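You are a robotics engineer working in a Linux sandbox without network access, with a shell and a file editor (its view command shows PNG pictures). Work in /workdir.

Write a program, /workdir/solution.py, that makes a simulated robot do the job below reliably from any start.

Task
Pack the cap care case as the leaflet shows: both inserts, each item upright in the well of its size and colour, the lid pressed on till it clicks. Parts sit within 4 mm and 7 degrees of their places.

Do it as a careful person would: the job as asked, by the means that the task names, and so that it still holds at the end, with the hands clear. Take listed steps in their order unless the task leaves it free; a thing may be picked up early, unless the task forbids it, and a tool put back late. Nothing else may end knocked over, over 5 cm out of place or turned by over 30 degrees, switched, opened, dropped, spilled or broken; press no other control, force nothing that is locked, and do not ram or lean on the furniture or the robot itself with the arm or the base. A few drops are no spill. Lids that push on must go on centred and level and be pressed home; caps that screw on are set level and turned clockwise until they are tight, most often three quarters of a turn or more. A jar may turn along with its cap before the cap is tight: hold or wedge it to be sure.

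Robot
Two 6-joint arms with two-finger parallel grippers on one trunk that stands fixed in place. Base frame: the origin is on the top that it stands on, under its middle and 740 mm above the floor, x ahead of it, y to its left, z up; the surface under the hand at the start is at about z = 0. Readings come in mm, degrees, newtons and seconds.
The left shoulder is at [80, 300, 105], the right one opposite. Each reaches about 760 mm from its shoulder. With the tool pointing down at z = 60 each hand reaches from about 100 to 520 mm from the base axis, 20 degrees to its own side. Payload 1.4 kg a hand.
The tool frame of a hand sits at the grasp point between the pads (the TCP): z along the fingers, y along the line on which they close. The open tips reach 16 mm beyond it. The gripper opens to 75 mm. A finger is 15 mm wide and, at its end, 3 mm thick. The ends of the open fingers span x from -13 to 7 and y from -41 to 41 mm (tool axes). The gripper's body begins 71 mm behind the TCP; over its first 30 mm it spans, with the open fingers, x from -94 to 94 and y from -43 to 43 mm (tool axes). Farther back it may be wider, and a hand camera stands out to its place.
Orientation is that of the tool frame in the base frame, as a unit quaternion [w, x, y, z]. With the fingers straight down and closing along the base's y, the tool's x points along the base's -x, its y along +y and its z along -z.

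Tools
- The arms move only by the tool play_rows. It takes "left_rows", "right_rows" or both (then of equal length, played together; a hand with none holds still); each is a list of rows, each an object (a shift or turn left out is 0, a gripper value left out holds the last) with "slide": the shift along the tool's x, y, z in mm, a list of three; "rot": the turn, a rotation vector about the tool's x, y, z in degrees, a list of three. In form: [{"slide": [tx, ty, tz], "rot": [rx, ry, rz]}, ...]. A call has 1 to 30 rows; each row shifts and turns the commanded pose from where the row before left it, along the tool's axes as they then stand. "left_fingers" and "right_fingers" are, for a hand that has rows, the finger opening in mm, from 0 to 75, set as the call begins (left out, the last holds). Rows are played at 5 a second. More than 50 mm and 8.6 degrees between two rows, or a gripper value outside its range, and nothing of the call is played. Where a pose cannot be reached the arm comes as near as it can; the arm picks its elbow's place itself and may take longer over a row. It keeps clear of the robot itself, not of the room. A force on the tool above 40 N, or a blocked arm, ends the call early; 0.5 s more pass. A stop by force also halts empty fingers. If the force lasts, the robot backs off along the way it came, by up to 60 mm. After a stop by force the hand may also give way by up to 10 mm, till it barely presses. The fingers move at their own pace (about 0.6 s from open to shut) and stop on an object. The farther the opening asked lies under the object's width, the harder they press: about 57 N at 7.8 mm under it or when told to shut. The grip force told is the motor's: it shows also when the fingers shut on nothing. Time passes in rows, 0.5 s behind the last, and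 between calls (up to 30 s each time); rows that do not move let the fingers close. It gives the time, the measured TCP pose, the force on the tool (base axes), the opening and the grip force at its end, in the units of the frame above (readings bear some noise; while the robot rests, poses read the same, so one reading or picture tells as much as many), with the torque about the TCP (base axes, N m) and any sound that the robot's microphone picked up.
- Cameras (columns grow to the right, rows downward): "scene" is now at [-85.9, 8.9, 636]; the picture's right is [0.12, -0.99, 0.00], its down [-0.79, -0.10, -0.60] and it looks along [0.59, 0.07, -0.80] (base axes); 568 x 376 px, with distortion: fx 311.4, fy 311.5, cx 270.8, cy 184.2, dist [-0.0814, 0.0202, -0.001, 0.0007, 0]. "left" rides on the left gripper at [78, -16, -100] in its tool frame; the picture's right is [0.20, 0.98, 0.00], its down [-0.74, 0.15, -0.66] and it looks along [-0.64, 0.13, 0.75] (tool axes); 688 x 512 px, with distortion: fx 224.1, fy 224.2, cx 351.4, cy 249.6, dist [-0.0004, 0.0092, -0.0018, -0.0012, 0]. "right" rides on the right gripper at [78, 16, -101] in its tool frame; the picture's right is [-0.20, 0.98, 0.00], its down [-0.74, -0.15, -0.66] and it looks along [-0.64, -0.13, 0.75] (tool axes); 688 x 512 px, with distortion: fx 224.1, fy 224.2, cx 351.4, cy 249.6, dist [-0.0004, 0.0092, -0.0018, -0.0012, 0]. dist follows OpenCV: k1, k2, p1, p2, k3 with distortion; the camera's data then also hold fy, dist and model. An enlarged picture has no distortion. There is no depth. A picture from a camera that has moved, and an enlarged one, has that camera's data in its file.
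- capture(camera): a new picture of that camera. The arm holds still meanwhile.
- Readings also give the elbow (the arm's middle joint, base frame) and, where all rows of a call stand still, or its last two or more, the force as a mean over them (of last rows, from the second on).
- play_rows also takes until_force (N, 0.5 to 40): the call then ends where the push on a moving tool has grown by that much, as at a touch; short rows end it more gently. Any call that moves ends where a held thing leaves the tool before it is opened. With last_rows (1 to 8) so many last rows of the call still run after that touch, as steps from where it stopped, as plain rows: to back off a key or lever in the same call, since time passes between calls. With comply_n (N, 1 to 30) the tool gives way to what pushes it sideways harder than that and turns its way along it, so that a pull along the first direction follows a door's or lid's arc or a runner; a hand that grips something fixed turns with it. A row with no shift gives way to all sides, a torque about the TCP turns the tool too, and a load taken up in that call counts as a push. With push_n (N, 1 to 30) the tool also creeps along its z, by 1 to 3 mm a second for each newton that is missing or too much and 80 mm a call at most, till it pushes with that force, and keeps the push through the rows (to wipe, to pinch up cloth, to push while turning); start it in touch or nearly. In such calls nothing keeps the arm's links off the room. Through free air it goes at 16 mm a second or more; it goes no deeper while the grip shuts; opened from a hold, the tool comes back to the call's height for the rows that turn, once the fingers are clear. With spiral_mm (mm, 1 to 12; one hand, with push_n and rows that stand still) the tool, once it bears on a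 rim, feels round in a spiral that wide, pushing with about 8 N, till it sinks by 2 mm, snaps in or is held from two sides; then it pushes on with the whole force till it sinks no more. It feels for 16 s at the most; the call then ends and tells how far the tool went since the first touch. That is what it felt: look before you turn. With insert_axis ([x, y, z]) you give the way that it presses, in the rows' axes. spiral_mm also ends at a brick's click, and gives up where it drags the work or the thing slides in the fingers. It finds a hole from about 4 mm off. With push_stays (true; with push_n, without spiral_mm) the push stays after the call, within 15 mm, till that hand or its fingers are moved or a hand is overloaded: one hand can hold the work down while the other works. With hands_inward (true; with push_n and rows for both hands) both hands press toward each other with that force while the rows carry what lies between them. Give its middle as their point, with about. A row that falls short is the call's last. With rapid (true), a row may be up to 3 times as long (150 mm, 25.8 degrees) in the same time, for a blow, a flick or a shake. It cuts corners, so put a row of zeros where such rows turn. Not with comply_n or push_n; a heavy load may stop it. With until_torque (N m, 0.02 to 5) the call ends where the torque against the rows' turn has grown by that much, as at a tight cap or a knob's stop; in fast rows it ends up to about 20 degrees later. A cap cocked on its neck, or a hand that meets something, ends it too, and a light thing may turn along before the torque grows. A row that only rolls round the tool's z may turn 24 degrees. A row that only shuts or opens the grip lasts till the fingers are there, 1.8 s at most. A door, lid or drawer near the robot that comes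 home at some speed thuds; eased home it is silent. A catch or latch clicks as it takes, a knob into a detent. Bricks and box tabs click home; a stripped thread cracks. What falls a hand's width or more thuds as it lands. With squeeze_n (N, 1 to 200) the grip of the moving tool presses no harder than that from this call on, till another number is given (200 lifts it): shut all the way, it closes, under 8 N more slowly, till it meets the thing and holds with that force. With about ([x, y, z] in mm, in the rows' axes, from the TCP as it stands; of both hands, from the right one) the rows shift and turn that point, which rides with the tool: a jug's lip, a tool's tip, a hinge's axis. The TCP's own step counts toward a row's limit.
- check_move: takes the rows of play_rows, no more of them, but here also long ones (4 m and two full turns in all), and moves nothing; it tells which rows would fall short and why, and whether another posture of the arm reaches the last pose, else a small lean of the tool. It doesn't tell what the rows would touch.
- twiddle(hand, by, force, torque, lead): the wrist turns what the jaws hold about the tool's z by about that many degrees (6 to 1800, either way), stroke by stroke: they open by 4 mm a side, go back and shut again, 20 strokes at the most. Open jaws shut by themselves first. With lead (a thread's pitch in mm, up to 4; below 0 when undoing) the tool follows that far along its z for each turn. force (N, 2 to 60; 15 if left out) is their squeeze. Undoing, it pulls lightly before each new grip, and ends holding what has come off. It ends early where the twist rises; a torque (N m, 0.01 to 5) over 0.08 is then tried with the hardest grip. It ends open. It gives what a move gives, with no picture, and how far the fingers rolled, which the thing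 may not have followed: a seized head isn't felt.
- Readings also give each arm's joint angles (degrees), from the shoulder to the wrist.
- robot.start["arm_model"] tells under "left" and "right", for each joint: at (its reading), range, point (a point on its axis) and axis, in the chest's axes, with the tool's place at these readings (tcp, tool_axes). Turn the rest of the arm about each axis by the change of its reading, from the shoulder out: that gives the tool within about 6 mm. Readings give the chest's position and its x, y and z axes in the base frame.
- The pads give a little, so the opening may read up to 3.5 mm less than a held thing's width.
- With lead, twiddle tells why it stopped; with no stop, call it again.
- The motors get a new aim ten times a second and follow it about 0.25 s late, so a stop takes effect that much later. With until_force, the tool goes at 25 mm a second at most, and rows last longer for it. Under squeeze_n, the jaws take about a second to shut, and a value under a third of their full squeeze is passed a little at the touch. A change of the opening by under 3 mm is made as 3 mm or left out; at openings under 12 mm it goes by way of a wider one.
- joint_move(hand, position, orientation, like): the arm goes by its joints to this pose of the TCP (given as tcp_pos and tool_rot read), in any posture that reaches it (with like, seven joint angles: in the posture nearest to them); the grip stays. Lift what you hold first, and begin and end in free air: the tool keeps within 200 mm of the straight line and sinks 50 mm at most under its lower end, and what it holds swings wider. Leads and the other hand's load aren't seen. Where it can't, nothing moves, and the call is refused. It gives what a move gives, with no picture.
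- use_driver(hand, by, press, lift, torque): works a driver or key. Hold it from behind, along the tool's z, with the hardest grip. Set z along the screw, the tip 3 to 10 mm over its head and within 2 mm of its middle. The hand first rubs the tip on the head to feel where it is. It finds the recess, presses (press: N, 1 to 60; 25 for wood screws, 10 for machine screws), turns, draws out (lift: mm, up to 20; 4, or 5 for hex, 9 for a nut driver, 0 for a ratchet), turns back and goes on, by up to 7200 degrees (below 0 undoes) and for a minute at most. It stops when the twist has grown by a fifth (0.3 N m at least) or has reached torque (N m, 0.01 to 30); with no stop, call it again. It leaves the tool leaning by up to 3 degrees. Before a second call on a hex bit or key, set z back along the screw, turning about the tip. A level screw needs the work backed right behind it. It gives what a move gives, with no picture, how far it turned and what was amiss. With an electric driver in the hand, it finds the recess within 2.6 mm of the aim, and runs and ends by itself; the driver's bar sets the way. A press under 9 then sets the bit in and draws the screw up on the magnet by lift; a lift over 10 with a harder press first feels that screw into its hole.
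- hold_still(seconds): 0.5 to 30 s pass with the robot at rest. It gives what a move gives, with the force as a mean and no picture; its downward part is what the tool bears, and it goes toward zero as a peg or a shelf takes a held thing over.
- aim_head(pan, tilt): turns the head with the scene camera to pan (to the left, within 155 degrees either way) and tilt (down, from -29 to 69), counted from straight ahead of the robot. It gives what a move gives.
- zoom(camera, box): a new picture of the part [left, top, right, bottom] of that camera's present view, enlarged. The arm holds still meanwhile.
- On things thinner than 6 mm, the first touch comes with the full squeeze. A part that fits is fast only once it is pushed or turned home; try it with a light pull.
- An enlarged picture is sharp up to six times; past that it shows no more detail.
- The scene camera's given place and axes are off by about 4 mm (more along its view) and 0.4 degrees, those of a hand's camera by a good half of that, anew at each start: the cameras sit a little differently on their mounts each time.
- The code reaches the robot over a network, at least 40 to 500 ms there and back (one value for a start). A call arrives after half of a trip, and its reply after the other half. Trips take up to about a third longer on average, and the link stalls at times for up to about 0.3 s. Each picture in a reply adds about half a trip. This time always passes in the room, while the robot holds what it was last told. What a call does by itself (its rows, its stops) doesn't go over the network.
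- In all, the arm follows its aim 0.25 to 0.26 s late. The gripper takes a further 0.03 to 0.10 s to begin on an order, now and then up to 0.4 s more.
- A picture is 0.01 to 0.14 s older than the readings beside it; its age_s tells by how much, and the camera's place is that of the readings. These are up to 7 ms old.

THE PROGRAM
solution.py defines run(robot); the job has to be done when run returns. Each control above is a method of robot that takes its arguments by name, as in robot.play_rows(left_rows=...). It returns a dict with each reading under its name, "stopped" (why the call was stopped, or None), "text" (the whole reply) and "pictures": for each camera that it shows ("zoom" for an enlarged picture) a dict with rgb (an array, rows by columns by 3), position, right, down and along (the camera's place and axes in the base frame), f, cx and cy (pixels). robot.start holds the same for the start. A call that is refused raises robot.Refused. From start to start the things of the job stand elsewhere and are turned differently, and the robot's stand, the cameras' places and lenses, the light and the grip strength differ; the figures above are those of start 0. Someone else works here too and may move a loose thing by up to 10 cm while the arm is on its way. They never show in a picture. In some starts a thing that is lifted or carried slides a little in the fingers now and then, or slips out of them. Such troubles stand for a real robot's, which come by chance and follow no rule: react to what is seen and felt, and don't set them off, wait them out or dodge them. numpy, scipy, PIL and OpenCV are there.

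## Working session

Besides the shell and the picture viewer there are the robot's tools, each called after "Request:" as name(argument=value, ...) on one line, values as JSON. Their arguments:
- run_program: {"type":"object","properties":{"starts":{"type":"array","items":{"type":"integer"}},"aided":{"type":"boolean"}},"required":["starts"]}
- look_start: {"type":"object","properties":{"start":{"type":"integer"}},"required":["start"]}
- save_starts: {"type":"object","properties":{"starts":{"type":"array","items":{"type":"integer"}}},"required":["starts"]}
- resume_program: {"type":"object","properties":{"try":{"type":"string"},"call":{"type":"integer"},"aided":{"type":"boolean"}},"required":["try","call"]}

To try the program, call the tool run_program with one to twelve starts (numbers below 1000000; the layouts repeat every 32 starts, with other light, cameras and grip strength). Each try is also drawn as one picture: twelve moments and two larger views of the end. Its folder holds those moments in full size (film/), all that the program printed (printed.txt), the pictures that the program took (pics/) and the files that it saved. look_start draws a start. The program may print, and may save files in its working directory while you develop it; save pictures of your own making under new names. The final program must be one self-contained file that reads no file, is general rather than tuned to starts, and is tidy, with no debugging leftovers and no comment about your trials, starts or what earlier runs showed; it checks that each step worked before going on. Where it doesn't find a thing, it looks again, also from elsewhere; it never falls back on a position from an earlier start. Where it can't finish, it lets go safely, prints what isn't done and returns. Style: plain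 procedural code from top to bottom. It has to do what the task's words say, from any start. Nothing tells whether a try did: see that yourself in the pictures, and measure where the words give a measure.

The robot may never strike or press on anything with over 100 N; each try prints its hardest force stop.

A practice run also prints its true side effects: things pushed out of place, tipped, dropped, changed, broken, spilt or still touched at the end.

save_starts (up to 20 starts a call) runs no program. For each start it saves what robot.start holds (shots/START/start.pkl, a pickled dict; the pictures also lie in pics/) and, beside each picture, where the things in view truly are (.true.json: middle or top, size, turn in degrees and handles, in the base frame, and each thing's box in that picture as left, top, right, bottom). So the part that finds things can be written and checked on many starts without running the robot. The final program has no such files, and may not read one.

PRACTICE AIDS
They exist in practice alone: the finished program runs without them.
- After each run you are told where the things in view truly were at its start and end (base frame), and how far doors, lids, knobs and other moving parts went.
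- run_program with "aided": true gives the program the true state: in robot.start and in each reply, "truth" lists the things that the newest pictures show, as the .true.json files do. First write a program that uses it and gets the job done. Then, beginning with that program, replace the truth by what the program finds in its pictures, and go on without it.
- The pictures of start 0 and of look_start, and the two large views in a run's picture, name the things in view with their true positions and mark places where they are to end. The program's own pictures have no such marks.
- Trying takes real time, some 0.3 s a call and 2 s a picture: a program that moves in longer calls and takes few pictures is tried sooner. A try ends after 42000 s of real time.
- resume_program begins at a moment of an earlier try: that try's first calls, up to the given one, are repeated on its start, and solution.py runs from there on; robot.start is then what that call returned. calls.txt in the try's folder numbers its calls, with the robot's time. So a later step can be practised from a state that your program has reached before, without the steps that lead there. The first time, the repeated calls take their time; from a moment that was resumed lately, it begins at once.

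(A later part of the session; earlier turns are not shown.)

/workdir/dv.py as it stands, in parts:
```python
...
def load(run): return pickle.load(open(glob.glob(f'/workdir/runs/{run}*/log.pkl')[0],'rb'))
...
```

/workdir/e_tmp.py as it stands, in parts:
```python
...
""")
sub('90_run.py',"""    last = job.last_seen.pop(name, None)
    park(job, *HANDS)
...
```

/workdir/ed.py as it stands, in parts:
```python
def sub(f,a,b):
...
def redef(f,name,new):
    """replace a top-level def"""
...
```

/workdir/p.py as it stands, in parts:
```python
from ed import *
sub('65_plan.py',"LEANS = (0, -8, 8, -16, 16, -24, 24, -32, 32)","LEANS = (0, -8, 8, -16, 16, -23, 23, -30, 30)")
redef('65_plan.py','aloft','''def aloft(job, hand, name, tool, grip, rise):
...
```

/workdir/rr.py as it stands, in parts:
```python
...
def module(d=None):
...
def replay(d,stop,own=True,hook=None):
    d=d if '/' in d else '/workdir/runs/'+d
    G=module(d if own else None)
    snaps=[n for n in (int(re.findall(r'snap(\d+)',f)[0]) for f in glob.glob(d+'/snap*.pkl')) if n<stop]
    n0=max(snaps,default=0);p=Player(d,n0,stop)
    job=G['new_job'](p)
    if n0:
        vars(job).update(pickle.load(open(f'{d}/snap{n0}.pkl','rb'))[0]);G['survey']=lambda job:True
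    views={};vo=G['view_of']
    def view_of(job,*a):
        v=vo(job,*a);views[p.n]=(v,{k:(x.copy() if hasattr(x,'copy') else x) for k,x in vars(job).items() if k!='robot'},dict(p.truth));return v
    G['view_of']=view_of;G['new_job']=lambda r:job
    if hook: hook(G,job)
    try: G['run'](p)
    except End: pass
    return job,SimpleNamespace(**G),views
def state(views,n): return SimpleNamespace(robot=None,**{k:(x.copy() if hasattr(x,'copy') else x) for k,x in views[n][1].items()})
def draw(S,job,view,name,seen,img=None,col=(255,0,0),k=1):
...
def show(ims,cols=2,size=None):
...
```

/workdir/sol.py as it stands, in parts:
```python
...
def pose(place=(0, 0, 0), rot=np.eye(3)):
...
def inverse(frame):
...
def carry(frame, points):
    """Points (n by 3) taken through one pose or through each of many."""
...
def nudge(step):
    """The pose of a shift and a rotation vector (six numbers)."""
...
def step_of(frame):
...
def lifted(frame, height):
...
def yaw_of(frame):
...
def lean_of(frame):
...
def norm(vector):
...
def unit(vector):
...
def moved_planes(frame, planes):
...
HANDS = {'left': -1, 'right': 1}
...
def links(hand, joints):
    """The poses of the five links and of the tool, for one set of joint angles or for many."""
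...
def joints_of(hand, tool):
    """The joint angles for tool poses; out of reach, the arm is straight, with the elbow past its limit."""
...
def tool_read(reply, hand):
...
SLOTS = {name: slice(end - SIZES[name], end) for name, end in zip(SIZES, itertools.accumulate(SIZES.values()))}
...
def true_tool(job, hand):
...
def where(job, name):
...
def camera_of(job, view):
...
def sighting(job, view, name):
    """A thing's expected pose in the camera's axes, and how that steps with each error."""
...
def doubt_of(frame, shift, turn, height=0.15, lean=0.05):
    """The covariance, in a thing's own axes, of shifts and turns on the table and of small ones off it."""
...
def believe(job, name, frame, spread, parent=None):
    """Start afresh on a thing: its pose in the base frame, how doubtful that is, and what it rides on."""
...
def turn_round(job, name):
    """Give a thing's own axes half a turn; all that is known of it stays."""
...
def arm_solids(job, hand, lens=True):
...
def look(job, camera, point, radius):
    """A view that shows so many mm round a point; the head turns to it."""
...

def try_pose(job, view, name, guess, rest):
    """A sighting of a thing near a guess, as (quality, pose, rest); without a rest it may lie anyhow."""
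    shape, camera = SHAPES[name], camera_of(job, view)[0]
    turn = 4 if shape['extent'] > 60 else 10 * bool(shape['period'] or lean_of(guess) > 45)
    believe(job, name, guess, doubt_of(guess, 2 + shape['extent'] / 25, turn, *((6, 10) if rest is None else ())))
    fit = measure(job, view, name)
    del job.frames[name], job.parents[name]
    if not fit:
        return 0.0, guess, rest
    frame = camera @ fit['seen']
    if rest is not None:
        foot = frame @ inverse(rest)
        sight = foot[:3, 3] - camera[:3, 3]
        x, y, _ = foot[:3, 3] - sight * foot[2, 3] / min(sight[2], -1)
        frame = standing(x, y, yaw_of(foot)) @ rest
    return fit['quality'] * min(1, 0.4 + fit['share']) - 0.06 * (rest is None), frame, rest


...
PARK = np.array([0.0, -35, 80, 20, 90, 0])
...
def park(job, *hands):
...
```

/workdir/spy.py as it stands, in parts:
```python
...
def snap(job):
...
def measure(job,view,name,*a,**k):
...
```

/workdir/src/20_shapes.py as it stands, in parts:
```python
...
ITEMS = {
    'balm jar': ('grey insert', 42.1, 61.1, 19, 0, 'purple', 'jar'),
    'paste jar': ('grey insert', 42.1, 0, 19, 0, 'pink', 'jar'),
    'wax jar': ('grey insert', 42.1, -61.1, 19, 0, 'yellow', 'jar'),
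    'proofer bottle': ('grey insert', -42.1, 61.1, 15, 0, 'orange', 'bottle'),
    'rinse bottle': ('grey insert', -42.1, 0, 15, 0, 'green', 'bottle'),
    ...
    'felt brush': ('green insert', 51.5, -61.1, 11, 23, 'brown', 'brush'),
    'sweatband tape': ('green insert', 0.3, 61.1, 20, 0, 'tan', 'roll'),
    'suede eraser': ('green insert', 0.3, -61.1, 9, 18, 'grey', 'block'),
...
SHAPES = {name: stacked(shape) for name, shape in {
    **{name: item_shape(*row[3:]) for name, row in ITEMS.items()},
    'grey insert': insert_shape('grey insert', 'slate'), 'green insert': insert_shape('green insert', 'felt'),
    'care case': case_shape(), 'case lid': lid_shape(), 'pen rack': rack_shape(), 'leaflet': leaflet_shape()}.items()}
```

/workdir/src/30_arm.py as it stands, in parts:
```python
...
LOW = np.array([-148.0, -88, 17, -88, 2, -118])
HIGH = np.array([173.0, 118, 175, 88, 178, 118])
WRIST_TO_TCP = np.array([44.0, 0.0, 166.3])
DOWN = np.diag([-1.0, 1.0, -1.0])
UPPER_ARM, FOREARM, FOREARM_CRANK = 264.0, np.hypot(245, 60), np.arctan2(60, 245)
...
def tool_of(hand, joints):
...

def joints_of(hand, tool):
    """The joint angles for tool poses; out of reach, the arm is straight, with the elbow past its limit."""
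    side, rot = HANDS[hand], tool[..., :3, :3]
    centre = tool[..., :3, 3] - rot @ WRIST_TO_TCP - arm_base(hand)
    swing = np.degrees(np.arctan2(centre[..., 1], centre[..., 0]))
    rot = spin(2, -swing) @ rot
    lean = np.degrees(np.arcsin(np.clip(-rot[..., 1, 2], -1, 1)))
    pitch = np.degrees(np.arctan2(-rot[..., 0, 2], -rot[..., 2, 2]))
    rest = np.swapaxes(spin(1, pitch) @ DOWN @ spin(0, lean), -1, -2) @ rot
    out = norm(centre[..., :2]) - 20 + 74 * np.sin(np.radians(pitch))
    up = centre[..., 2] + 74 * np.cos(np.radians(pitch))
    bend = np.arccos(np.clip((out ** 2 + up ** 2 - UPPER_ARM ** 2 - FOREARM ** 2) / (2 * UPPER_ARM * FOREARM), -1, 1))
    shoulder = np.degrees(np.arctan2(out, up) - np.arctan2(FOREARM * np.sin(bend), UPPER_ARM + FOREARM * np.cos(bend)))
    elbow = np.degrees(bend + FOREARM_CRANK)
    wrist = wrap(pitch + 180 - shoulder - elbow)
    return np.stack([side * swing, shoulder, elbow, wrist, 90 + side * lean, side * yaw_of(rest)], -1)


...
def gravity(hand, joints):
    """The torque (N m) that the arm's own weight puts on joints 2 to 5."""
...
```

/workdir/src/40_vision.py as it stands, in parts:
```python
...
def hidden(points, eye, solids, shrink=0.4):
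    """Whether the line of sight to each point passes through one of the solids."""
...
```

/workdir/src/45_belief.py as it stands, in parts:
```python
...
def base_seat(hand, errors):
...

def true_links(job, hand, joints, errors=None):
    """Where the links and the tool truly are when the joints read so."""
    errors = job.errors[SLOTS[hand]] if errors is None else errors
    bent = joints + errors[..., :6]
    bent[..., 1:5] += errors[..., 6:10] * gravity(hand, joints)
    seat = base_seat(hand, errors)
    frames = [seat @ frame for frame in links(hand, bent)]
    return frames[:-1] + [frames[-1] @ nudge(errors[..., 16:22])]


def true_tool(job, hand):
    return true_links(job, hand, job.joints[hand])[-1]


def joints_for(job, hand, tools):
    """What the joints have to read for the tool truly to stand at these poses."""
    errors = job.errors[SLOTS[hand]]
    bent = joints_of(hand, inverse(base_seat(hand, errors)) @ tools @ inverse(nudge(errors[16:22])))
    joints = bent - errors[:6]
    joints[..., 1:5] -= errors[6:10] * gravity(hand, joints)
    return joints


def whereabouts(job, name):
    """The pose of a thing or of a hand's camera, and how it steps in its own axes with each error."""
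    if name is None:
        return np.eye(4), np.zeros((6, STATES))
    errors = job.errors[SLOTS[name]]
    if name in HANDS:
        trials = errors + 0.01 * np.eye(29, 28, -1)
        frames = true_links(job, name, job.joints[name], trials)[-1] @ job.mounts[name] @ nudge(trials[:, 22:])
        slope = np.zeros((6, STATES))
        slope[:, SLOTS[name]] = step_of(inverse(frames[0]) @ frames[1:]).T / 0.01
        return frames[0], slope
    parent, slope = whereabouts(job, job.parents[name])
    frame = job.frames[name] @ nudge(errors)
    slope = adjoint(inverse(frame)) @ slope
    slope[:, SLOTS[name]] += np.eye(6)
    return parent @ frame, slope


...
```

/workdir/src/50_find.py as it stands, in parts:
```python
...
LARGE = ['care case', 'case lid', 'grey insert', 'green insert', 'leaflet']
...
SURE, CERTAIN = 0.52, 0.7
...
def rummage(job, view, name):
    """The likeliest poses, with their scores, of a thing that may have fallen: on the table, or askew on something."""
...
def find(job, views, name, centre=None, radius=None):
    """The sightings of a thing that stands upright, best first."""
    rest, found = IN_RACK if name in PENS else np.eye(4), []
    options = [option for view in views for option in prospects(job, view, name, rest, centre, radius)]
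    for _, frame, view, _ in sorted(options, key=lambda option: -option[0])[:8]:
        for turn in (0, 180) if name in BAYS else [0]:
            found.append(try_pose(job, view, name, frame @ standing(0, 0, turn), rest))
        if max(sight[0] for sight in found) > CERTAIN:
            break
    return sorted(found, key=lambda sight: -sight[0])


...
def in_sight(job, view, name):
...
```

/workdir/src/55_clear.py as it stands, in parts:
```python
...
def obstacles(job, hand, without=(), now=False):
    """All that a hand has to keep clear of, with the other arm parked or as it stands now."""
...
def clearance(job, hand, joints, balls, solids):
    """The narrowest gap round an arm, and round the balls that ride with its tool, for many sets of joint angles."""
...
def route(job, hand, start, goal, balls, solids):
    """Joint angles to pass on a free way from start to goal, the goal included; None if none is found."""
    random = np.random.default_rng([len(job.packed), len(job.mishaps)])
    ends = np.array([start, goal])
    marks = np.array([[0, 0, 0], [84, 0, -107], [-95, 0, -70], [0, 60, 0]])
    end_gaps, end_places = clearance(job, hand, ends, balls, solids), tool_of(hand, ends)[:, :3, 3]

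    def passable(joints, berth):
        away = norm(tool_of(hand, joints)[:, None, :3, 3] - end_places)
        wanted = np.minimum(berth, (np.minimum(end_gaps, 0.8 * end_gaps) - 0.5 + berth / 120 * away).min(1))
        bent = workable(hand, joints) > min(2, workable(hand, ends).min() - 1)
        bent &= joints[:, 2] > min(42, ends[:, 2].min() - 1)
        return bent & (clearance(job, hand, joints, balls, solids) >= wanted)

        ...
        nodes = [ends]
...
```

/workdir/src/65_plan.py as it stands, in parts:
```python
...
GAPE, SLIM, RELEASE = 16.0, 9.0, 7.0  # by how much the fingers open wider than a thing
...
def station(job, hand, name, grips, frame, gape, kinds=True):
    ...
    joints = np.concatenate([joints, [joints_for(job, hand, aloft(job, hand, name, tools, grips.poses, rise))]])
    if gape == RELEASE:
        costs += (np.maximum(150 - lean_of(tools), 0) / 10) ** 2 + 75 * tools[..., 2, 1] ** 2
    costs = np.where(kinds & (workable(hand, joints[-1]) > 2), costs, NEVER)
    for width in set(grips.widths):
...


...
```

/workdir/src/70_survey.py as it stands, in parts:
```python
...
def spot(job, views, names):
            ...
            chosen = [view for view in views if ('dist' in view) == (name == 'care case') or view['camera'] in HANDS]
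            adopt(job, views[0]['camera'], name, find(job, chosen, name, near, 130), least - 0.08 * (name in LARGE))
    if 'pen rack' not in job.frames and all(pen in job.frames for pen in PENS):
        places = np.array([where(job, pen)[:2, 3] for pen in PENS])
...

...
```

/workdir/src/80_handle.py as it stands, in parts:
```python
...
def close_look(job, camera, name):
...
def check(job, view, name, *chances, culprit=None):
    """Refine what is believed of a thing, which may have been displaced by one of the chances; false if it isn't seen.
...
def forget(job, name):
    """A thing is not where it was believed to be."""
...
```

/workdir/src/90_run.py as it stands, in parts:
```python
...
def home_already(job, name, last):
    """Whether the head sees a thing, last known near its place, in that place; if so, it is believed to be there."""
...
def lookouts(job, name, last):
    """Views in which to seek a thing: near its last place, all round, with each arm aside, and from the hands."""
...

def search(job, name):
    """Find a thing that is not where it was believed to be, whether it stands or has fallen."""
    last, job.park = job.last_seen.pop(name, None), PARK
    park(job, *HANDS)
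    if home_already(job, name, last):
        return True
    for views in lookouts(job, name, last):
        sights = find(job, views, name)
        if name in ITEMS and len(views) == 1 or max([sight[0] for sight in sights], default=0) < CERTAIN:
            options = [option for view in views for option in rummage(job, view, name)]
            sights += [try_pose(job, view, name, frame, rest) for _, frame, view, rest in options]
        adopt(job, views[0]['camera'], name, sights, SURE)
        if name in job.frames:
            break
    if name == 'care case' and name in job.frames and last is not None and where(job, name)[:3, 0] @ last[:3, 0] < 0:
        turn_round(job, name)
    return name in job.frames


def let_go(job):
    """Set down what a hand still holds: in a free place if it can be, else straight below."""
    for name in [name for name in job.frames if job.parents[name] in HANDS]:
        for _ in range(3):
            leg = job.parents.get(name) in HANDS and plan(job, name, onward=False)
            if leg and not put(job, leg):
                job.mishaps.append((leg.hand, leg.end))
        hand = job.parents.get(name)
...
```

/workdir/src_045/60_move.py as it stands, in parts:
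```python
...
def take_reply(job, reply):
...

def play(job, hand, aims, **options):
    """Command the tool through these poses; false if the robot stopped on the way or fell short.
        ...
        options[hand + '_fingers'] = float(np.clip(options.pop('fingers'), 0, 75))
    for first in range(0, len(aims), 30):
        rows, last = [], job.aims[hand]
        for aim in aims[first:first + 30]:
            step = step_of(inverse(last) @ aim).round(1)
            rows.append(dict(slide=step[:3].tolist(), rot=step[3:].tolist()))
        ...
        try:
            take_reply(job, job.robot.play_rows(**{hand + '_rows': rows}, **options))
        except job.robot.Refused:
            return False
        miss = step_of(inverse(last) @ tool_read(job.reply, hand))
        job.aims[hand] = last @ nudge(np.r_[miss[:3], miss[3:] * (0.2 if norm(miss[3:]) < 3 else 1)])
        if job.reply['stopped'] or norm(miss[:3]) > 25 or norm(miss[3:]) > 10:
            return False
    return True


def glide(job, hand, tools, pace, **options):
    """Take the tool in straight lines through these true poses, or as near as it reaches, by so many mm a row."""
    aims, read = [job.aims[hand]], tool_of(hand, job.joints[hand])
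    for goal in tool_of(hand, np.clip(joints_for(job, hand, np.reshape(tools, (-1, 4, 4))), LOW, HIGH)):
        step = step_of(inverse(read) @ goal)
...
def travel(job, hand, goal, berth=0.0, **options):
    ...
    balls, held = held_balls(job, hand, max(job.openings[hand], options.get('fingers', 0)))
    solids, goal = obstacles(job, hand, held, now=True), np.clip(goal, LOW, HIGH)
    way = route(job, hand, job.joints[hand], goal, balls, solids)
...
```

View /workdir/pics/m.png

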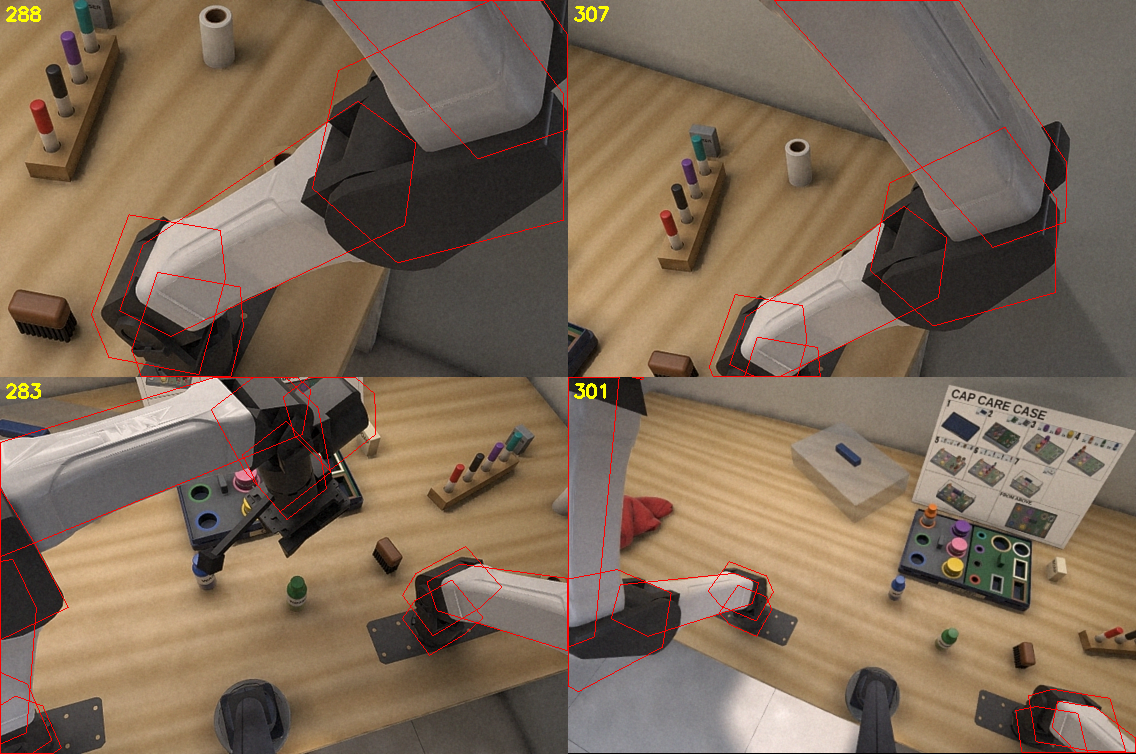

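```bash
cd /workdir; cat > t.py <<'E'
from rr import *
ims=[]
def overlay(S,views,n,hands):
    v=views[n][0];j=state(views,n);cam=S.camera_of(j,v)[0];H,W=v['rgb'].shape[:2]
    u,w=np.meshgrid(np.arange(W),np.arange(H));rays=np.stack([(u-v['cx'])/v['f'],(w-v['cy'])/v['f'],u*0+1],-1).reshape(-1,3)@cam[:3,:3].T
    P=cam[:3,3]+S.unit(rays)*1200
    im=v['rgb'].copy()
    for hand in hands:
        T=S.true_tool(j,hand);q=S.joints_of(hand,T)
        for fr,col in ((S.links(hand,q),(255,0,0)),(S.links(hand,j.joints[hand]+j.errors[S.SLOTS[hand]][:6]),(0,255,0))):
          m=S.hidden(P,cam[:3,3],[S.moved_planes(fr[link],box) for link,box in S.LINK_BOXES],0).reshape(H,W)
          cv2.drawContours(im,cv2.findContours(np.uint8(m),cv2.RETR_LIST,cv2.CHAIN_APPROX_NONE)[0],-1,col,1)
    cv2.putText(im,str(n),(5,20),0,.6,(255,255,0),2);return im
job,S,views=replay('/workdir/runs/047_start139',316)
ims=[overlay(S,views,n,['right']) for n in (288,307)]
import pickle
for run,hand in (('047_start145','right'),('047_start143','left')):
    d='/workdir/runs/'+run
    sn=sorted(int(re.findall(r'snap(\d+)',f)[0]) for f in glob.glob(d+'/snap*.pkl'))
    st=pickle.load(open(f'{d}/snap{sn[-1]}.pkl','rb'))[0]
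    job,S,views=replay(d,25)
    for n in views: views[n][1]['errors']=st['errors'].copy()
    ks=sorted(views);print([(k,round(S.yaw_of(views[k][0]['pose'])+90)) for k in ks])
    ims+=[overlay(S,views,n,[hand]) for n in (ks[:2] if hand=='left' else ks[8:10])]
show(ims,2)
E
OMP_NUM_THREADS=1 python t.py
```

```text
[(5, 66), (6, 66), (8, 22), (9, 22), (10, 22), (12, -22), (13, -22), (14, -22), (16, -66), (17, -66), (19, 20), (21, 1), (23, -47), (25, -46)]
[(5, 66), (6, 66), (8, 22), (9, 22), (10, 22), (12, -22), (13, -22), (14, -22), (16, -66), (17, -66), (19, -5), (21, 20), (23, -45), (25, -36)]
```

View /workdir/pics/m.png

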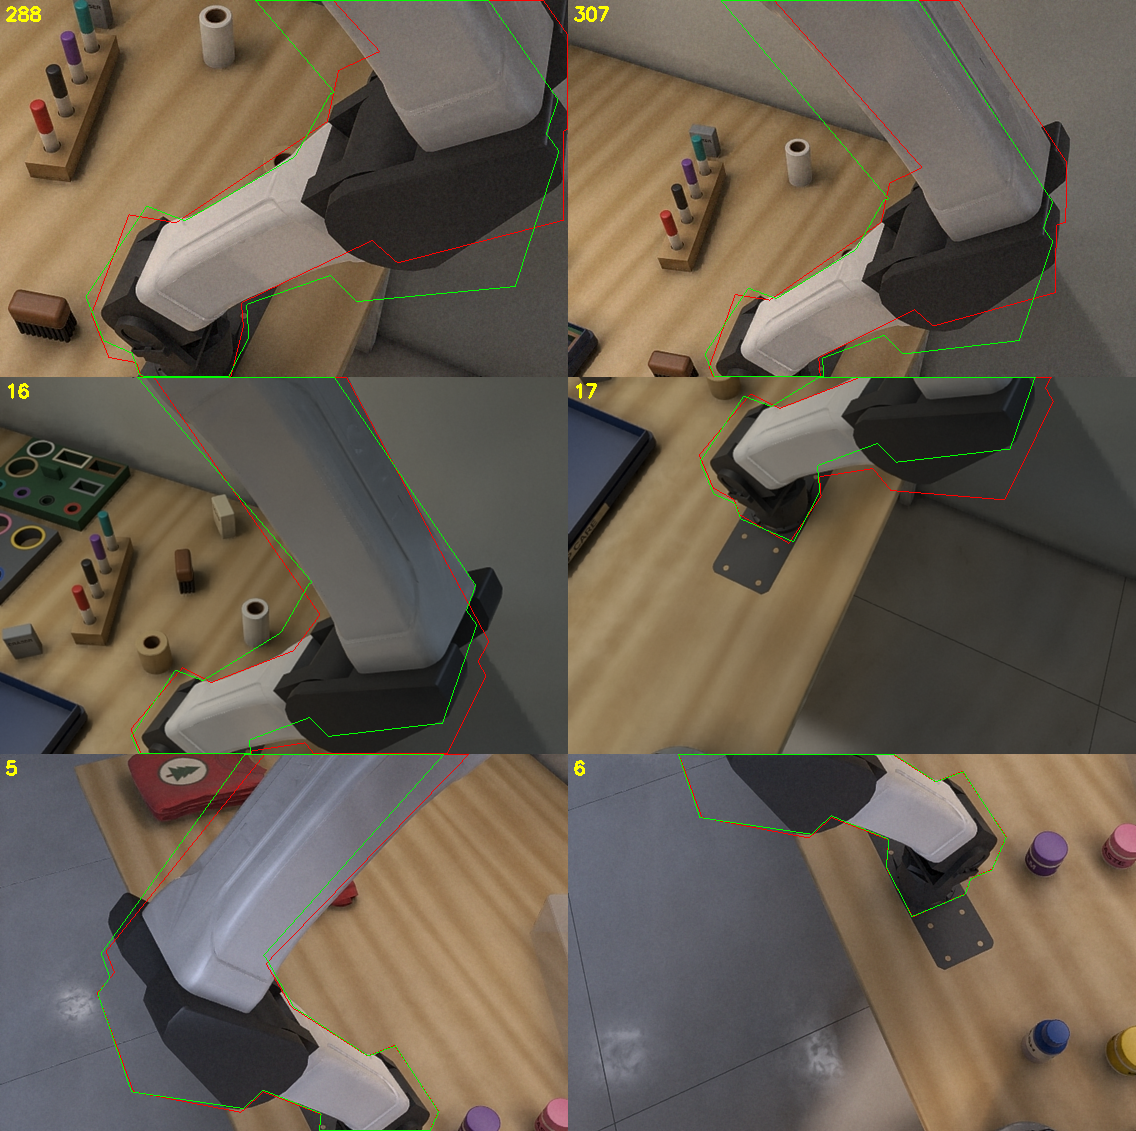

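```bash
cd /workdir; cat > t.py <<'E'
from rr import *
G=module();S=SimpleNamespace(**G)
d='/workdir/runs/047_start146'
log=pickle.load(open(d+'/log.pkl','rb'))
st=pickle.load(open(f'{d}/snap558.pkl','rb'))[0];job=SimpleNamespace(**st)
print(job.errors[S.SLOTS['right']])
for n in range(515,545):
    k,kw,r=log[n]
    if k=='play_rows' and 'right_rows' in kw:
        q=S.joints_of('right',S.tool_read(r,'right'));job.joints['right']=q
        print(n,len(kw['right_rows']),np.array(r['right_joint angles'])[[0,1,3,4,5,6]],q[2].round(1),S.joints_of('right',S.true_tool(job,'right')),(r['stopped'] or '')[:50])
print('--- lowest true elbows per run')
for d in sorted(glob.glob('runs/047_start*'))+sorted(glob.glob('runs/042_start*')):
    log=pickle.load(open(d+'/log.pkl','rb'));job=SimpleNamespace(**pickle.load(open(d+'/job.pkl','rb'))[0]);L=[]
    for n,(k,kw,r) in enumerate(log):
        if k=='play_rows':
            h='left' if 'left_rows' in kw else 'right'
            job.joints[h]=S.joints_of(h,S.tool_read(r,h))
            L.append((r[h+'_joint angles'][3],round(float(job.joints[h][2]),1),round(float(S.joints_of(h,S.true_tool(job,h))[2]),1),n))
    print(d[5:],sorted(L)[:2],sorted(L,key=lambda l:l[2])[:1])
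E
OMP_NUM_THREADS=1 python t.py
```

```text
[-0.   0.3  0.6  2.9  1.1 -1.4  0.1 -0.1  0.4  0.3 10.9  3.2 -5.7  0.3 -1.  -0.   0.  -0.   0.   0.  -0.  -0.   1.3  1.4 -1.1  0.1  0.2  0.1]
515 6 [ 21.   -7.  114.9  54.   90.5   7.4] 115.0 [ 20.8  -5.  114.1  55.4  91.7   5.8] 
517 17 [55.8 54.1 26.  80.7 88.4  1.6] 25.7 [55.2 61.3 13.8 89.1 90.  -0.7] 
519 3 [56.6 54.3 28.9 78.7 88.5  2.2] 29.2 [55.9 62.9 13.8 88.5 90.2  0.1] 
521 5 [56.5 53.1 29.9 78.  88.3  2.1] 30.1 [55.9 60.4 17.4 86.5 89.9 -0.1] 
523 4 [56.6 51.8 33.3 76.1 88.6  2.1] 33.2 [55.9 57.2 24.8 82.6 90.1 -0.1] 
525 5 [56.4 52.6 31.5 77.4 88.6  2. ] 31.4 [55.7 58.9 21.2 84.8 90.1 -0.2] 
527 4 [56.4 52.  32.4 76.7 88.6  2. ] 32.2 [55.8 57.9 23.  83.7 90.3 -0.1] 
529 5 [56.3 50.4 38.1 72.6 88.6  2. ] 38.0 [55.7 54.7 31.8 78.  90.2 -0.2] 
530 3 [56.3 49.1 41.8 70.3 88.4  1.9] 42.1 [55.6 52.7 36.9 74.8 90.1 -0.2] 
531 4 [56.2 48.4 45.6 67.1 88.4  1.9] 45.7 [55.6 51.8 41.  71.6 89.9 -0.3] 
532 1 [56.2 48.3 46.  66.8 88.3  1.9] 46.0 [55.5 51.7 41.3 71.3 89.9 -0.3] 
533 6 [56.  55.3 21.9 79.9 88.1  1.8] 21.7 [55.4 60.5 13.8 86.2 89.6 -0.5] 
535 23 [ 9.7  4.5  2.1 70.3 97.3 -5. ] 25.2 [  9.9 -10.5  34.4  56.2  98.6  -6.3] 
--- lowest true elbows per run
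047_start136 [(22.8, 22.0, 32.5, 512), (30.5, 30.3, 37.4, 525)] [(22.8, 22.0, 32.5, 512)]
047_start138 [(31.1, 31.1, 30.0, 352), (33.5, 33.5, 30.9, 509)] [(31.1, 31.1, 30.0, 352)]
047_start139 [(35.9, 35.7, 25.1, 279), (40.3, 40.2, 47.9, 52)] [(35.9, 35.7, 25.1, 279)]
047_start140 [(35.8, 35.4, 37.4, 439), (36.6, 36.4, 38.2, 442)] [(39.3, 39.6, 36.1, 557)]
047_start141 [(36.5, 37.0, 38.1, 577), (38.3, 37.9, 38.1, 214)] [(38.3, 37.9, 38.1, 214)]
047_start142 [(36.0, 35.8, 36.3, 87), (40.0, 39.9, 41.7, 387)] [(36.0, 35.8, 36.3, 87)]
047_start143 [(28.4, 28.3, 34.6, 94), (32.1, 32.2, 22.6, 490)] [(32.1, 32.2, 22.6, 490)]
047_start144 [(31.8, 31.5, 32.4, 44), (34.4, 34.0, 34.9, 48)] [(31.8, 31.5, 32.4, 44)]
047_start145 [(30.8, 30.6, 23.4, 229), (31.9, 31.8, 50.7, 63)] [(30.8, 30.6, 23.4, 229)]
047_start146 [(0.5, 26.2, 13.8, 562), (0.5, 27.1, 13.8, 560)] [(26.0, 25.7, 13.8, 517)]
047_start147 [(38.7, 38.3, 13.8, 480), (40.7, 40.5, 24.1, 481)] [(38.7, 38.3, 13.8, 480)]
047_start148 [(19.1, 19.1, 29.9, 516), (27.1, 27.0, 34.5, 514)] [(19.1, 19.1, 29.9, 516)]
042_start103 [(35.1, 34.8, 43.0, 339), (36.9, 37.2, 44.8, 327)] [(35.1, 34.8, 43.0, 339)]
042_start115 [(42.3, 42.2, 26.2, 535), (42.3, 42.4, 46.3, 372)] [(42.3, 42.2, 26.2, 535)]
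042_start117 [(32.5, 32.5, 44.3, 129), (32.8, 32.8, 44.5, 126)] [(38.5, 38.4, 39.9, 38)]
042_start118 [(30.2, 30.4, 43.0, 83), (31.5, 31.7, 43.7, 81)] [(32.2, 32.1, 26.0, 494)]
042_start119 [(37.6, 37.4, 37.6, 54), (37.6, 37.5, 37.7, 58)] [(40.2, 40.4, 37.0, 420)]
042_start120 [(34.1, 33.9, 40.8, 538), (36.8, 36.7, 43.1, 533)] [(37.0, 36.8, 34.3, 26)]
042_start122 [(18.8, 18.8, 13.8, 541), (29.5, 29.5, 16.1, 194)] [(18.8, 18.8, 13.8, 541)]
042_start123 [(30.4, 30.1, 33.9, 66), (30.5, 30.7, 34.4, 62)] [(30.4, 30.1, 33.9, 66)]
042_start124 [(23.4, 24.4, 29.9, 62), (30.2, 29.7, 34.0, 58)] [(23.4, 24.4, 29.9, 62)]
042_start125 [(33.5, 33.2, 31.6, 88), (38.5, 38.7, 37.5, 94)] [(33.5, 33.2, 31.6, 88)]
042_start127 [(33.7, 34.0, 41.5, 118), (34.5, 34.5, 41.9, 115)] [(33.7, 34.0, 41.5, 118)]
```

```bash
cd /workdir; cp -r src src_047; cat ed.py; cat rp.py | head -30; cat > t.py <<'E'
from ed import *
sub('30_arm.py','''def joints_of(hand, tool):
    """The joint angles for tool poses; out of reach, the arm is straight, with the elbow past its limit."""''',
'''def joints_of(hand, tool, least_elbow=0.0):
    """The joint angles for tool poses; out of reach, the arm points there with its elbow straight or at that angle."""''')
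sub('30_arm.py','''    shoulder = np.degrees(np.arctan2(out, up)''','''    bend = np.maximum(bend, np.radians(least_elbow) - FOREARM_CRANK)
    shoulder = np.degrees(np.arctan2(out, up)''')
sub('30_arm.py','''WRIST_TO_TCP =''','''STRAIGHT, BENT, WELL_BENT = 14.0, 31.0, 44.0  # angles of the elbow
WRIST_TO_TCP =''')
sub('45_belief.py','''def true_links(job, hand, joints, errors=None):
    """Where the links and the tool truly are when the joints read so."""
    errors = job.errors[SLOTS[hand]] if errors is None else errors
    bent = joints + errors[..., :6]
    bent[..., 1:5] += errors[..., 6:10] * gravity(hand, joints)
    seat = base_seat(hand, errors)
    frames = [seat @ frame for frame in links(hand, bent)]
    return frames[:-1] + [frames[-1] @ nudge(errors[..., 16:22])]


def true_tool(job, hand):
    return true_links(job, hand, job.joints[hand])[-1]
''','''def tool_at(hand, joints, errors):
    """Where the tool truly is when the joints read so."""
    bent = joints + errors[..., :6]
    bent[..., 1:5] += errors[..., 6:10] * gravity(hand, joints)
    return base_seat(hand, errors) @ tool_of(hand, bent) @ nudge(errors[..., 16:22])


def true_tool(job, hand):
    return tool_at(hand, job.joints[hand], job.errors[SLOTS[hand]])


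def true_links(job, hand, joints):
    tool = tool_at(hand, joints, job.errors[SLOTS[hand]])
    return *links(hand, joints_of(hand, tool))[:-1], tool


def elbow_at(job, hand, joints):
    """The elbow's angle as read or in truth, whichever is nearer to straight."""
    return np.minimum(joints[..., 2], joints_of(hand, tool_at(hand, joints, job.errors[SLOTS[hand]]))[..., 2])
''')
sub('45_belief.py','''def whereabouts(job, name):''','''def reaching(job, hand, tools):
    """Like joints_for, but within the limits and with a bent elbow, so the tool may fall short."""
    joints = joints_for(job, hand, tool_of(hand, joints_of(hand, tools, BENT)))
    return np.clip(joints_of(hand, tool_of(hand, joints), BENT), LOW, HIGH)


def whereabouts(job, name):''')
sub('45_belief.py','true_links(job, name, job.joints[name], trials)[-1] @','tool_at(name, job.joints[name], trials) @')
sub('55_clear.py','''    end_gaps, end_places = clearance(job, hand, ends, balls, solids), tool_of(hand, ends)[:, :3, 3]
''','''    end_gaps, end_places = clearance(job, hand, ends, balls, solids), tool_of(hand, ends)[:, :3, 3]
    end_elbows = elbow_at(job, hand, ends)
''')
sub('55_clear.py','''        bent &= joints[:, 2] > min(42, ends[:, 2].min() - 1)
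''','''        bent &= elbow_at(job, hand, joints) > np.minimum(WELL_BENT, (end_elbows - 1 + away / 10).min(1))
''')
sub('60_move.py','''def play(job, hand, aims, **options):''','''def bend_back(job, hand):
    """Bring an elbow that has passed through straight back to its proper side."""
    joints = joints_of(hand, lifted(tool_read(job.reply, hand), 8), WELL_BENT)
    tool = tool_of(hand, joints)
    turn = np.roll(Rotation.from_matrix(tool[:3, :3]).as_quat(), 1)
    take_reply(job, job.robot.joint_move(hand=hand, position=tool[:3, 3].tolist(), orientation=turn.tolist(),
                                         like=np.insert(joints, 2, 0).tolist()))
    job.aims[hand] = pose(job.reply[hand + '_tcp_pos'], tool[:3, :3])


def play(job, hand, aims, **options):''')
sub('60_move.py','''    for first in range(0, len(aims), 30):
        rows, last = [], job.aims[hand]
        for aim in aims[first:first + 30]:
''','''    while aims:
        rows, last = [], job.aims[hand]
        for aim in aims[:30 if elbow_at(job, hand, job.joints[hand]) > BENT + 3 else 5]:
''')
sub('60_move.py','''        try:
            take_reply(job, job.robot.play_rows(**{hand + '_rows': rows}, **options))
        except job.robot.Refused:
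            return False
        miss = step_of(inverse(last) @ tool_read(job.reply, hand))
        job.aims[hand] = last @ nudge(np.r_[miss[:3], miss[3:] * (0.2 if norm(miss[3:]) < 3 else 1)])
        if job.reply['stopped'] or norm(miss[:3]) > 25 or norm(miss[3:]) > 10:
            return False
''','''        try:
            take_reply(job, job.robot.play_rows(**{hand + '_rows': rows}, **options))
            miss = step_of(inverse(last) @ tool_read(job.reply, hand))
            job.aims[hand] = last @ nudge(np.r_[miss[:3], miss[3:] * (0.2 if norm(miss[3:]) < 3 else 1)])
            if job.reply[hand + '_joint angles'][3] < STRAIGHT:
                bend_back(job, hand)
                return False
        except job.robot.Refused:
            return False
        if job.reply['stopped'] or norm(miss[:3]) > 25 or norm(miss[3:]) > 10:
            return False
        aims = aims[len(rows):]
''')
sub('60_move.py','tool_of(hand, np.clip(joints_for(job, hand, np.reshape(tools, (-1, 4, 4))), LOW, HIGH))','tool_of(hand, reaching(job, hand, np.reshape(tools, (-1, 4, 4))))')
sub('60_move.py','solids, goal = obstacles(job, hand, held, now=True), np.clip(goal, LOW, HIGH)','solids = obstacles(job, hand, held, now=True)')
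s=open('src/80_handle.py').read();print(s.count('joints_for('));open('src/80_handle.py','w').write(s.replace('joints_for(','reaching('))
sub('65_plan.py','''    if gape == RELEASE:
        costs +=''','''    costs += np.maximum(WELL_BENT - elbow_at(job, hand, joints).min(0), 0) ** 2 / 60
    if gape == RELEASE:
        costs +=''')
E
python t.py; ./build.sh spy.py e19.py; grep -n "true_links\|play(job" src/*.py
```

```text
def sub(f,a,b):
    f='/workdir/src/'+f;s=open(f).read();assert s.count(a)==1,(f,s.count(a),a);open(f,'w').write(s.replace(a,b))
def redef(f,name,new):
    """replace a top-level def"""
    import re
    f='/workdir/src/'+f;s=open(f).read();i=s.index('\ndef '+name+'(')+1
    m=re.search(r'\n\n\n(?=\S)|\n*\Z',s[i:]);open(f,'w').write(s[:i]+new.strip('\n')+s[i+m.start():])
from dv2 import *
import os
def rundir(s,run=None): return sorted(glob.glob(f'/workdir/runs/{run or "*"}_start{s}'))[-1]
class Replay:
    def __init__(s,d): s.log=pickle.load(open(d+'/log.pkl','rb'));s.start=s.log[0][2];s.i=1;s.Refused=Exception
    def __getattr__(s,k):
        def f(**kw):
            assert s.log[s.i][0]==k,(s.i,k,s.log[s.i][0]);s.i+=1;return s.log[s.i-1][2]
        return f
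def loadjob(d):
    st,T=pickle.load(open(d+'/job.pkl','rb'));return SimpleNamespace(robot=None,**st),T

import json
class Replay2(Replay):
    """replays a logged run, with the pictures from its pics folder"""
    def __init__(s,d):
        Replay.__init__(s,d);s.files=[f for f in sorted(glob.glob(d+'/pics/*.png')) if not os.path.basename(f).startswith('000')];s.k=0;s.n=0
    def __getattr__(s,k):
        def f(**kw):
            if s.i>=len(s.log) or s.log[s.i][0]!=k: raise StopIteration((s.i,k))
            r=dict(s.log[s.i][2]);s.i+=1;s.n+=1
            if k in('zoom','capture'):
                r['pictures']={'zoom' if k=='zoom' else kw['camera']:picfile(s.files[s.k])};s.k+=1
            return r
        return f
def picfile(f):
    j=json.load(open(f[:-4]+'.json'));j['rgb']=cv2.imread(f)[...,::-1].copy();return j
5
src/45_belief.py:52:def true_links(job, hand, joints):
src/45_belief.py:176:    frames = true_links(job, hand, job.joints[hand])
src/55_clear.py:61:    frames = true_links(job, hand, joints)
src/60_move.py:22:def play(job, hand, aims, **options):
src/60_move.py:58:    return play(job, hand, aims[1:], **options)
src/60_move.py:69:    return play(job, hand, aims, **options)
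src/80_handle.py:9:    return play(job, hand, [job.aims[hand]], fingers=opening, **options)
src/80_handle.py:282:        pressed = play(job, hand, [lifted(job.aims[hand], -depth) for depth in (2.5, 5, 5, 5)])
src/80_handle.py:288:            play(job, hand, [lifted(job.aims[hand], height) for height in (7, 14, 20)])
```

```bash
cd /workdir; grep -n "SEARCH\|FORGET\|FAILED" runs/047_start139/notes.txt | head; grep -n "SEARCH\|FORGET\|FAILED" runs/047_start146/notes.txt | head -8; cat > t.py <<'E'
from rr import *
rec=[]
def hook(G,job):
    tp=G['try_pose']
    def try_pose(job,view,name,guess,rest):
        r=tp(job,view,name,guess,rest)
        if r[0]>0.42: rec.append((job.robot.n,view,r))
        return r
    G['try_pose']=try_pose
job,S,views=replay('/workdir/runs/047_start139',318,hook=hook)
ims=[]
for n,v,r in sorted(rec,key=lambda x:-x[2][0])[:4]:
    print(n,round(r[0],2),r[1][:3,3],round(float(S.lean_of(r[1]))),r[2] is None)
    ims.append(draw(S,job,v,'sweatband tape',S.inverse(S.camera_of(job,v)[0])@r[1]))
show(ims,2)
E
OMP_NUM_THREADS=1 python t.py
```

```text
64:[155]   CHECK FAILED right care case 0.00/0.1 0.00/0.1 [0. 0. 0. 0. 0. 0.] cam 0.0
210:[285]   CHECK FAILED scene sweatband tape 0.38/0.8 0.37/0.8 [0. 0. 0. 0. 0. 0.] cam 0.0
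211:[285] FORGET sweatband tape ([64.0, -489.0, 21.0], 26.0, 0)
212:[285] TAKE FAILED 45.7 ([156.0, -107.0, 39.0], -88.0, 0) [-19.3  56.9 -59.9  -3.6   1.3  -4. ]
213:[314] SEARCH sweatband tape 44s ([64.0, -489.0, 21.0], 26.0, 0) (array([685.6,  83.7,  20. ]), 90)
360:[448] FORGET sweatband tape ([104.0, -505.0, 21.0], -15.0, 0)
361:[458] SEARCH sweatband tape 9s ([104.0, -505.0, 21.0], -15.0, 0) (array([685.4,  83.9,  20. ]), 90)
425:[508] FORGET sweatband tape ([104.0, -505.0, 21.0], -15.0, 0)
426:[517] SEARCH sweatband tape 9s ([104.0, -505.0, 21.0], -15.0, 0) (array([685.6,  83.7,  20. ]), 90)
60:[133]   CHECK FAILED right green insert 0.31/0.8 0.25/0.8 [0. 0. 0. 0. 0. 0.] cam 0.0
61:[133] FORGET green insert ([448.0, -344.0, 21.0], -90.0, 0)
62:[133] TAKE FAILED 27.5 ([448.0, -344.0, 21.0], -90.0, 0) 
63:[136] SEARCH green insert 0s ([448.0, -344.0, 21.0], -90.0, 0) (array([ 446.3, -344.6,   21. ]), 0)
99:[173]   CHECK FAILED scene proofer bottle 0.28/0.4 0.28/0.4 [0. 0. 0. 0. 0. 0.] cam 0.0
100:[173] FORGET proofer bottle ([257.0, 499.0, 39.0], 124.0, 0)
101:[173] TAKE FAILED 54.6 ([177.0, 532.0, 22.0], 128.0, 0) [ -7.8  -3.1 -44.8   0.3  -0.5   0.3]
102:[176] SEARCH proofer bottle 8s ([257.0, 499.0, 39.0], 124.0, 0) (array([256.6, 497.9,  38.8]), 0)
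308 0.64 [ 272.4 -403.9   20. ] 90 False
308 0.62 [684.5  59.4  20. ] 90 False
308 0.62 [683.9  59.3  20. ] 90 False
308 0.61 [684.1  59.4  20. ] 90 False
```

View /workdir/pics/m.png

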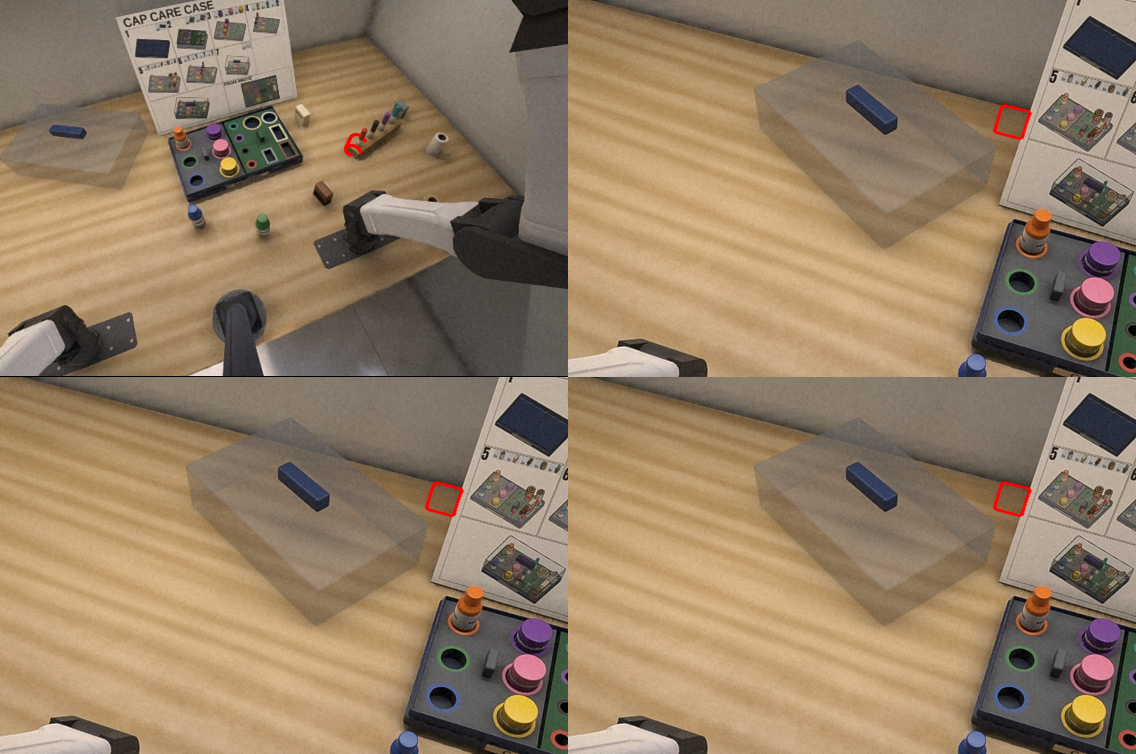

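```bash
cd /workdir; cat > t.py <<'E'
from ed import *
redef('50_find.py','adopt','''
def best_of(sights):
    return max(sights, key=lambda sight: sight[0], default=(0.0, np.eye(4), None))


def second_look(job, camera, name, sights):
    """The best of a camera's sightings, after it has looked closely at the doubtful ones of an item."""
    shape, places, closer = SHAPES[name], [], []
    sights = sorted(sights, key=lambda sight: -sight[0])
    for quality, frame, rest in sights if name in ITEMS and best_of(sights)[0] < CERTAIN else ():
        middle = carry(frame, [shape['middle']])[0]
        if quality > 0.3 and len(places) < 3 and all(norm(middle - place) > 25 for place in places):
            places.append(middle)
            view = look(job, camera, middle, shape['extent'] + 45)
            near = [sight for sight in sights if norm(carry(sight[1], [shape['middle']])[0] - middle) < 25][:6]
            again = best_of([try_pose(job, view, name, *sight[1:]) for sight in near])
            closer.append(again if again[0] else (quality, frame, rest))
    return best_of(closer or sights)


def adopt(job, name, sight, least):
    """Believe a sighting if it is good enough."""
    quality, frame, rest = sight
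    if quality > least:
        believe(job, name, frame, doubt_of(frame, 5, 3, *((6, 5) if rest is None else ())))
''')
sub('50_find.py','''        if max(sight[0] for sight in found) > CERTAIN:
            break
    return sorted(found, key=lambda sight: -sight[0])
''','''        if best_of(found)[0] > CERTAIN:
            break
    return found
''')
sub('50_find.py','''"""The sightings of a thing that stands upright, best first."""''','''"""The sightings of a thing that stands upright."""''')
sub('70_survey.py','''            adopt(job, views[0]['camera'], name, find(job, chosen, name, near, 130), least - 0.08 * (name in LARGE))
''','''            sights = find(job, chosen, name, near, 130)
            sight = second_look(job, views[0]['camera'], name, sights) if least == SURE else best_of(sights)
            adopt(job, name, sight, least - 0.08 * (name in LARGE))
''')
redef('90_run.py','search','''
def search(job, name):
    """Find a thing that is not where it was believed to be, whether it stands or has fallen.

    A sighting counts for more if it is upright or near the last place; short of a certain one, all lookouts are tried.
    """
    last, job.park, found = job.last_seen.pop(name, None), PARK, []
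    park(job, *HANDS)
    if home_already(job, name, last):
        return True
    for views in lookouts(job, name, last):
        sights = find(job, views, name)
        if name in ITEMS and len(views) == 1 or best_of(sights)[0] < CERTAIN:
            options = [option for view in views for option in rummage(job, view, name)]
            sights += [try_pose(job, view, name, frame, rest) for _, frame, view, rest in options]
        quality, frame, rest = second_look(job, views[0]['camera'], name, sights)
        near = last is not None and norm(frame[:2, 3] - last[:2, 3]) < 130
        if quality > SURE:
            found.append((quality + 0.12 * (lean_of(frame) < 45) + 0.06 * near, frame, rest))
        if best_of(found)[0] > CERTAIN:
            break
    adopt(job, name, best_of(found), SURE)
    if name == 'care case' and name in job.frames and last is not None and where(job, name)[:3, 0] @ last[:3, 0] < 0:
        turn_round(job, name)
    return name in job.frames
''')
redef('80_handle.py','patrol','''
def in_the_open(job, view, name):
    """Whether a view shows a thing's place well clear of the robot."""
    middle, eye = carry(where(job, name), [SHAPES[name]['middle']]), camera_of(job, view)[0][:3, 3]
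    return in_sight(job, view, name) and not hidden(middle, eye, view['arms'], -15)[0]


def patrol(job, view, names):
    """Forget any of the named things that a view, and then a closer one, fails to show where it should be."""
    for name in names:
        fit = measure(job, view, name) if name in job.frames and in_the_open(job, view, name) else None
        if fit and fit['share'] > 0.5 and fit['quality'] < 0.4 and job.alarms.count(name) < 2:
            closer = close_look(job, 'scene', name)
            if in_the_open(job, closer, name) and not check(job, closer, name, doubt_of(where(job, name), 2, 2)):
                job.alarms.append(name)
                forget(job, name)
''')
E
python t.py; ./build.sh spy.py e19.py; cat > t.py <<'E'
from rr import *
G=module();N=SimpleNamespace(**G);ims=[]
for run,name,ns in (('047_start139','sweatband tape',(283,285)),('047_start146','proofer bottle',(171,173))):
    job,S,views=replay('/workdir/runs/'+run,ns[-1]+1)
    for n in ns:
        v=dict(views[n][0]);j=state(views,n);v.pop('robot',None)
        v['arms']=N.arm_solids(j,'left')+N.arm_solids(j,'right')+N.STAND
        f=N.measure(j,v,name)
        print(run,n,N.in_the_open(j,v,name),f and (round(f['quality'],2),round(f['share'],2)))
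        ims.append(draw(N,j,v,name,N.sighting(j,v,name)[0]))
show(ims)
E
OMP_NUM_THREADS=1 python t.py
```

```text
047_start139 283 False (np.float64(0.51), 0.1)
047_start139 285 False (np.float64(0.59), 0.11)
047_start146 171 False (np.float64(0.55), 0.28)
047_start146 173 False (np.float64(0.57), 0.16)
```

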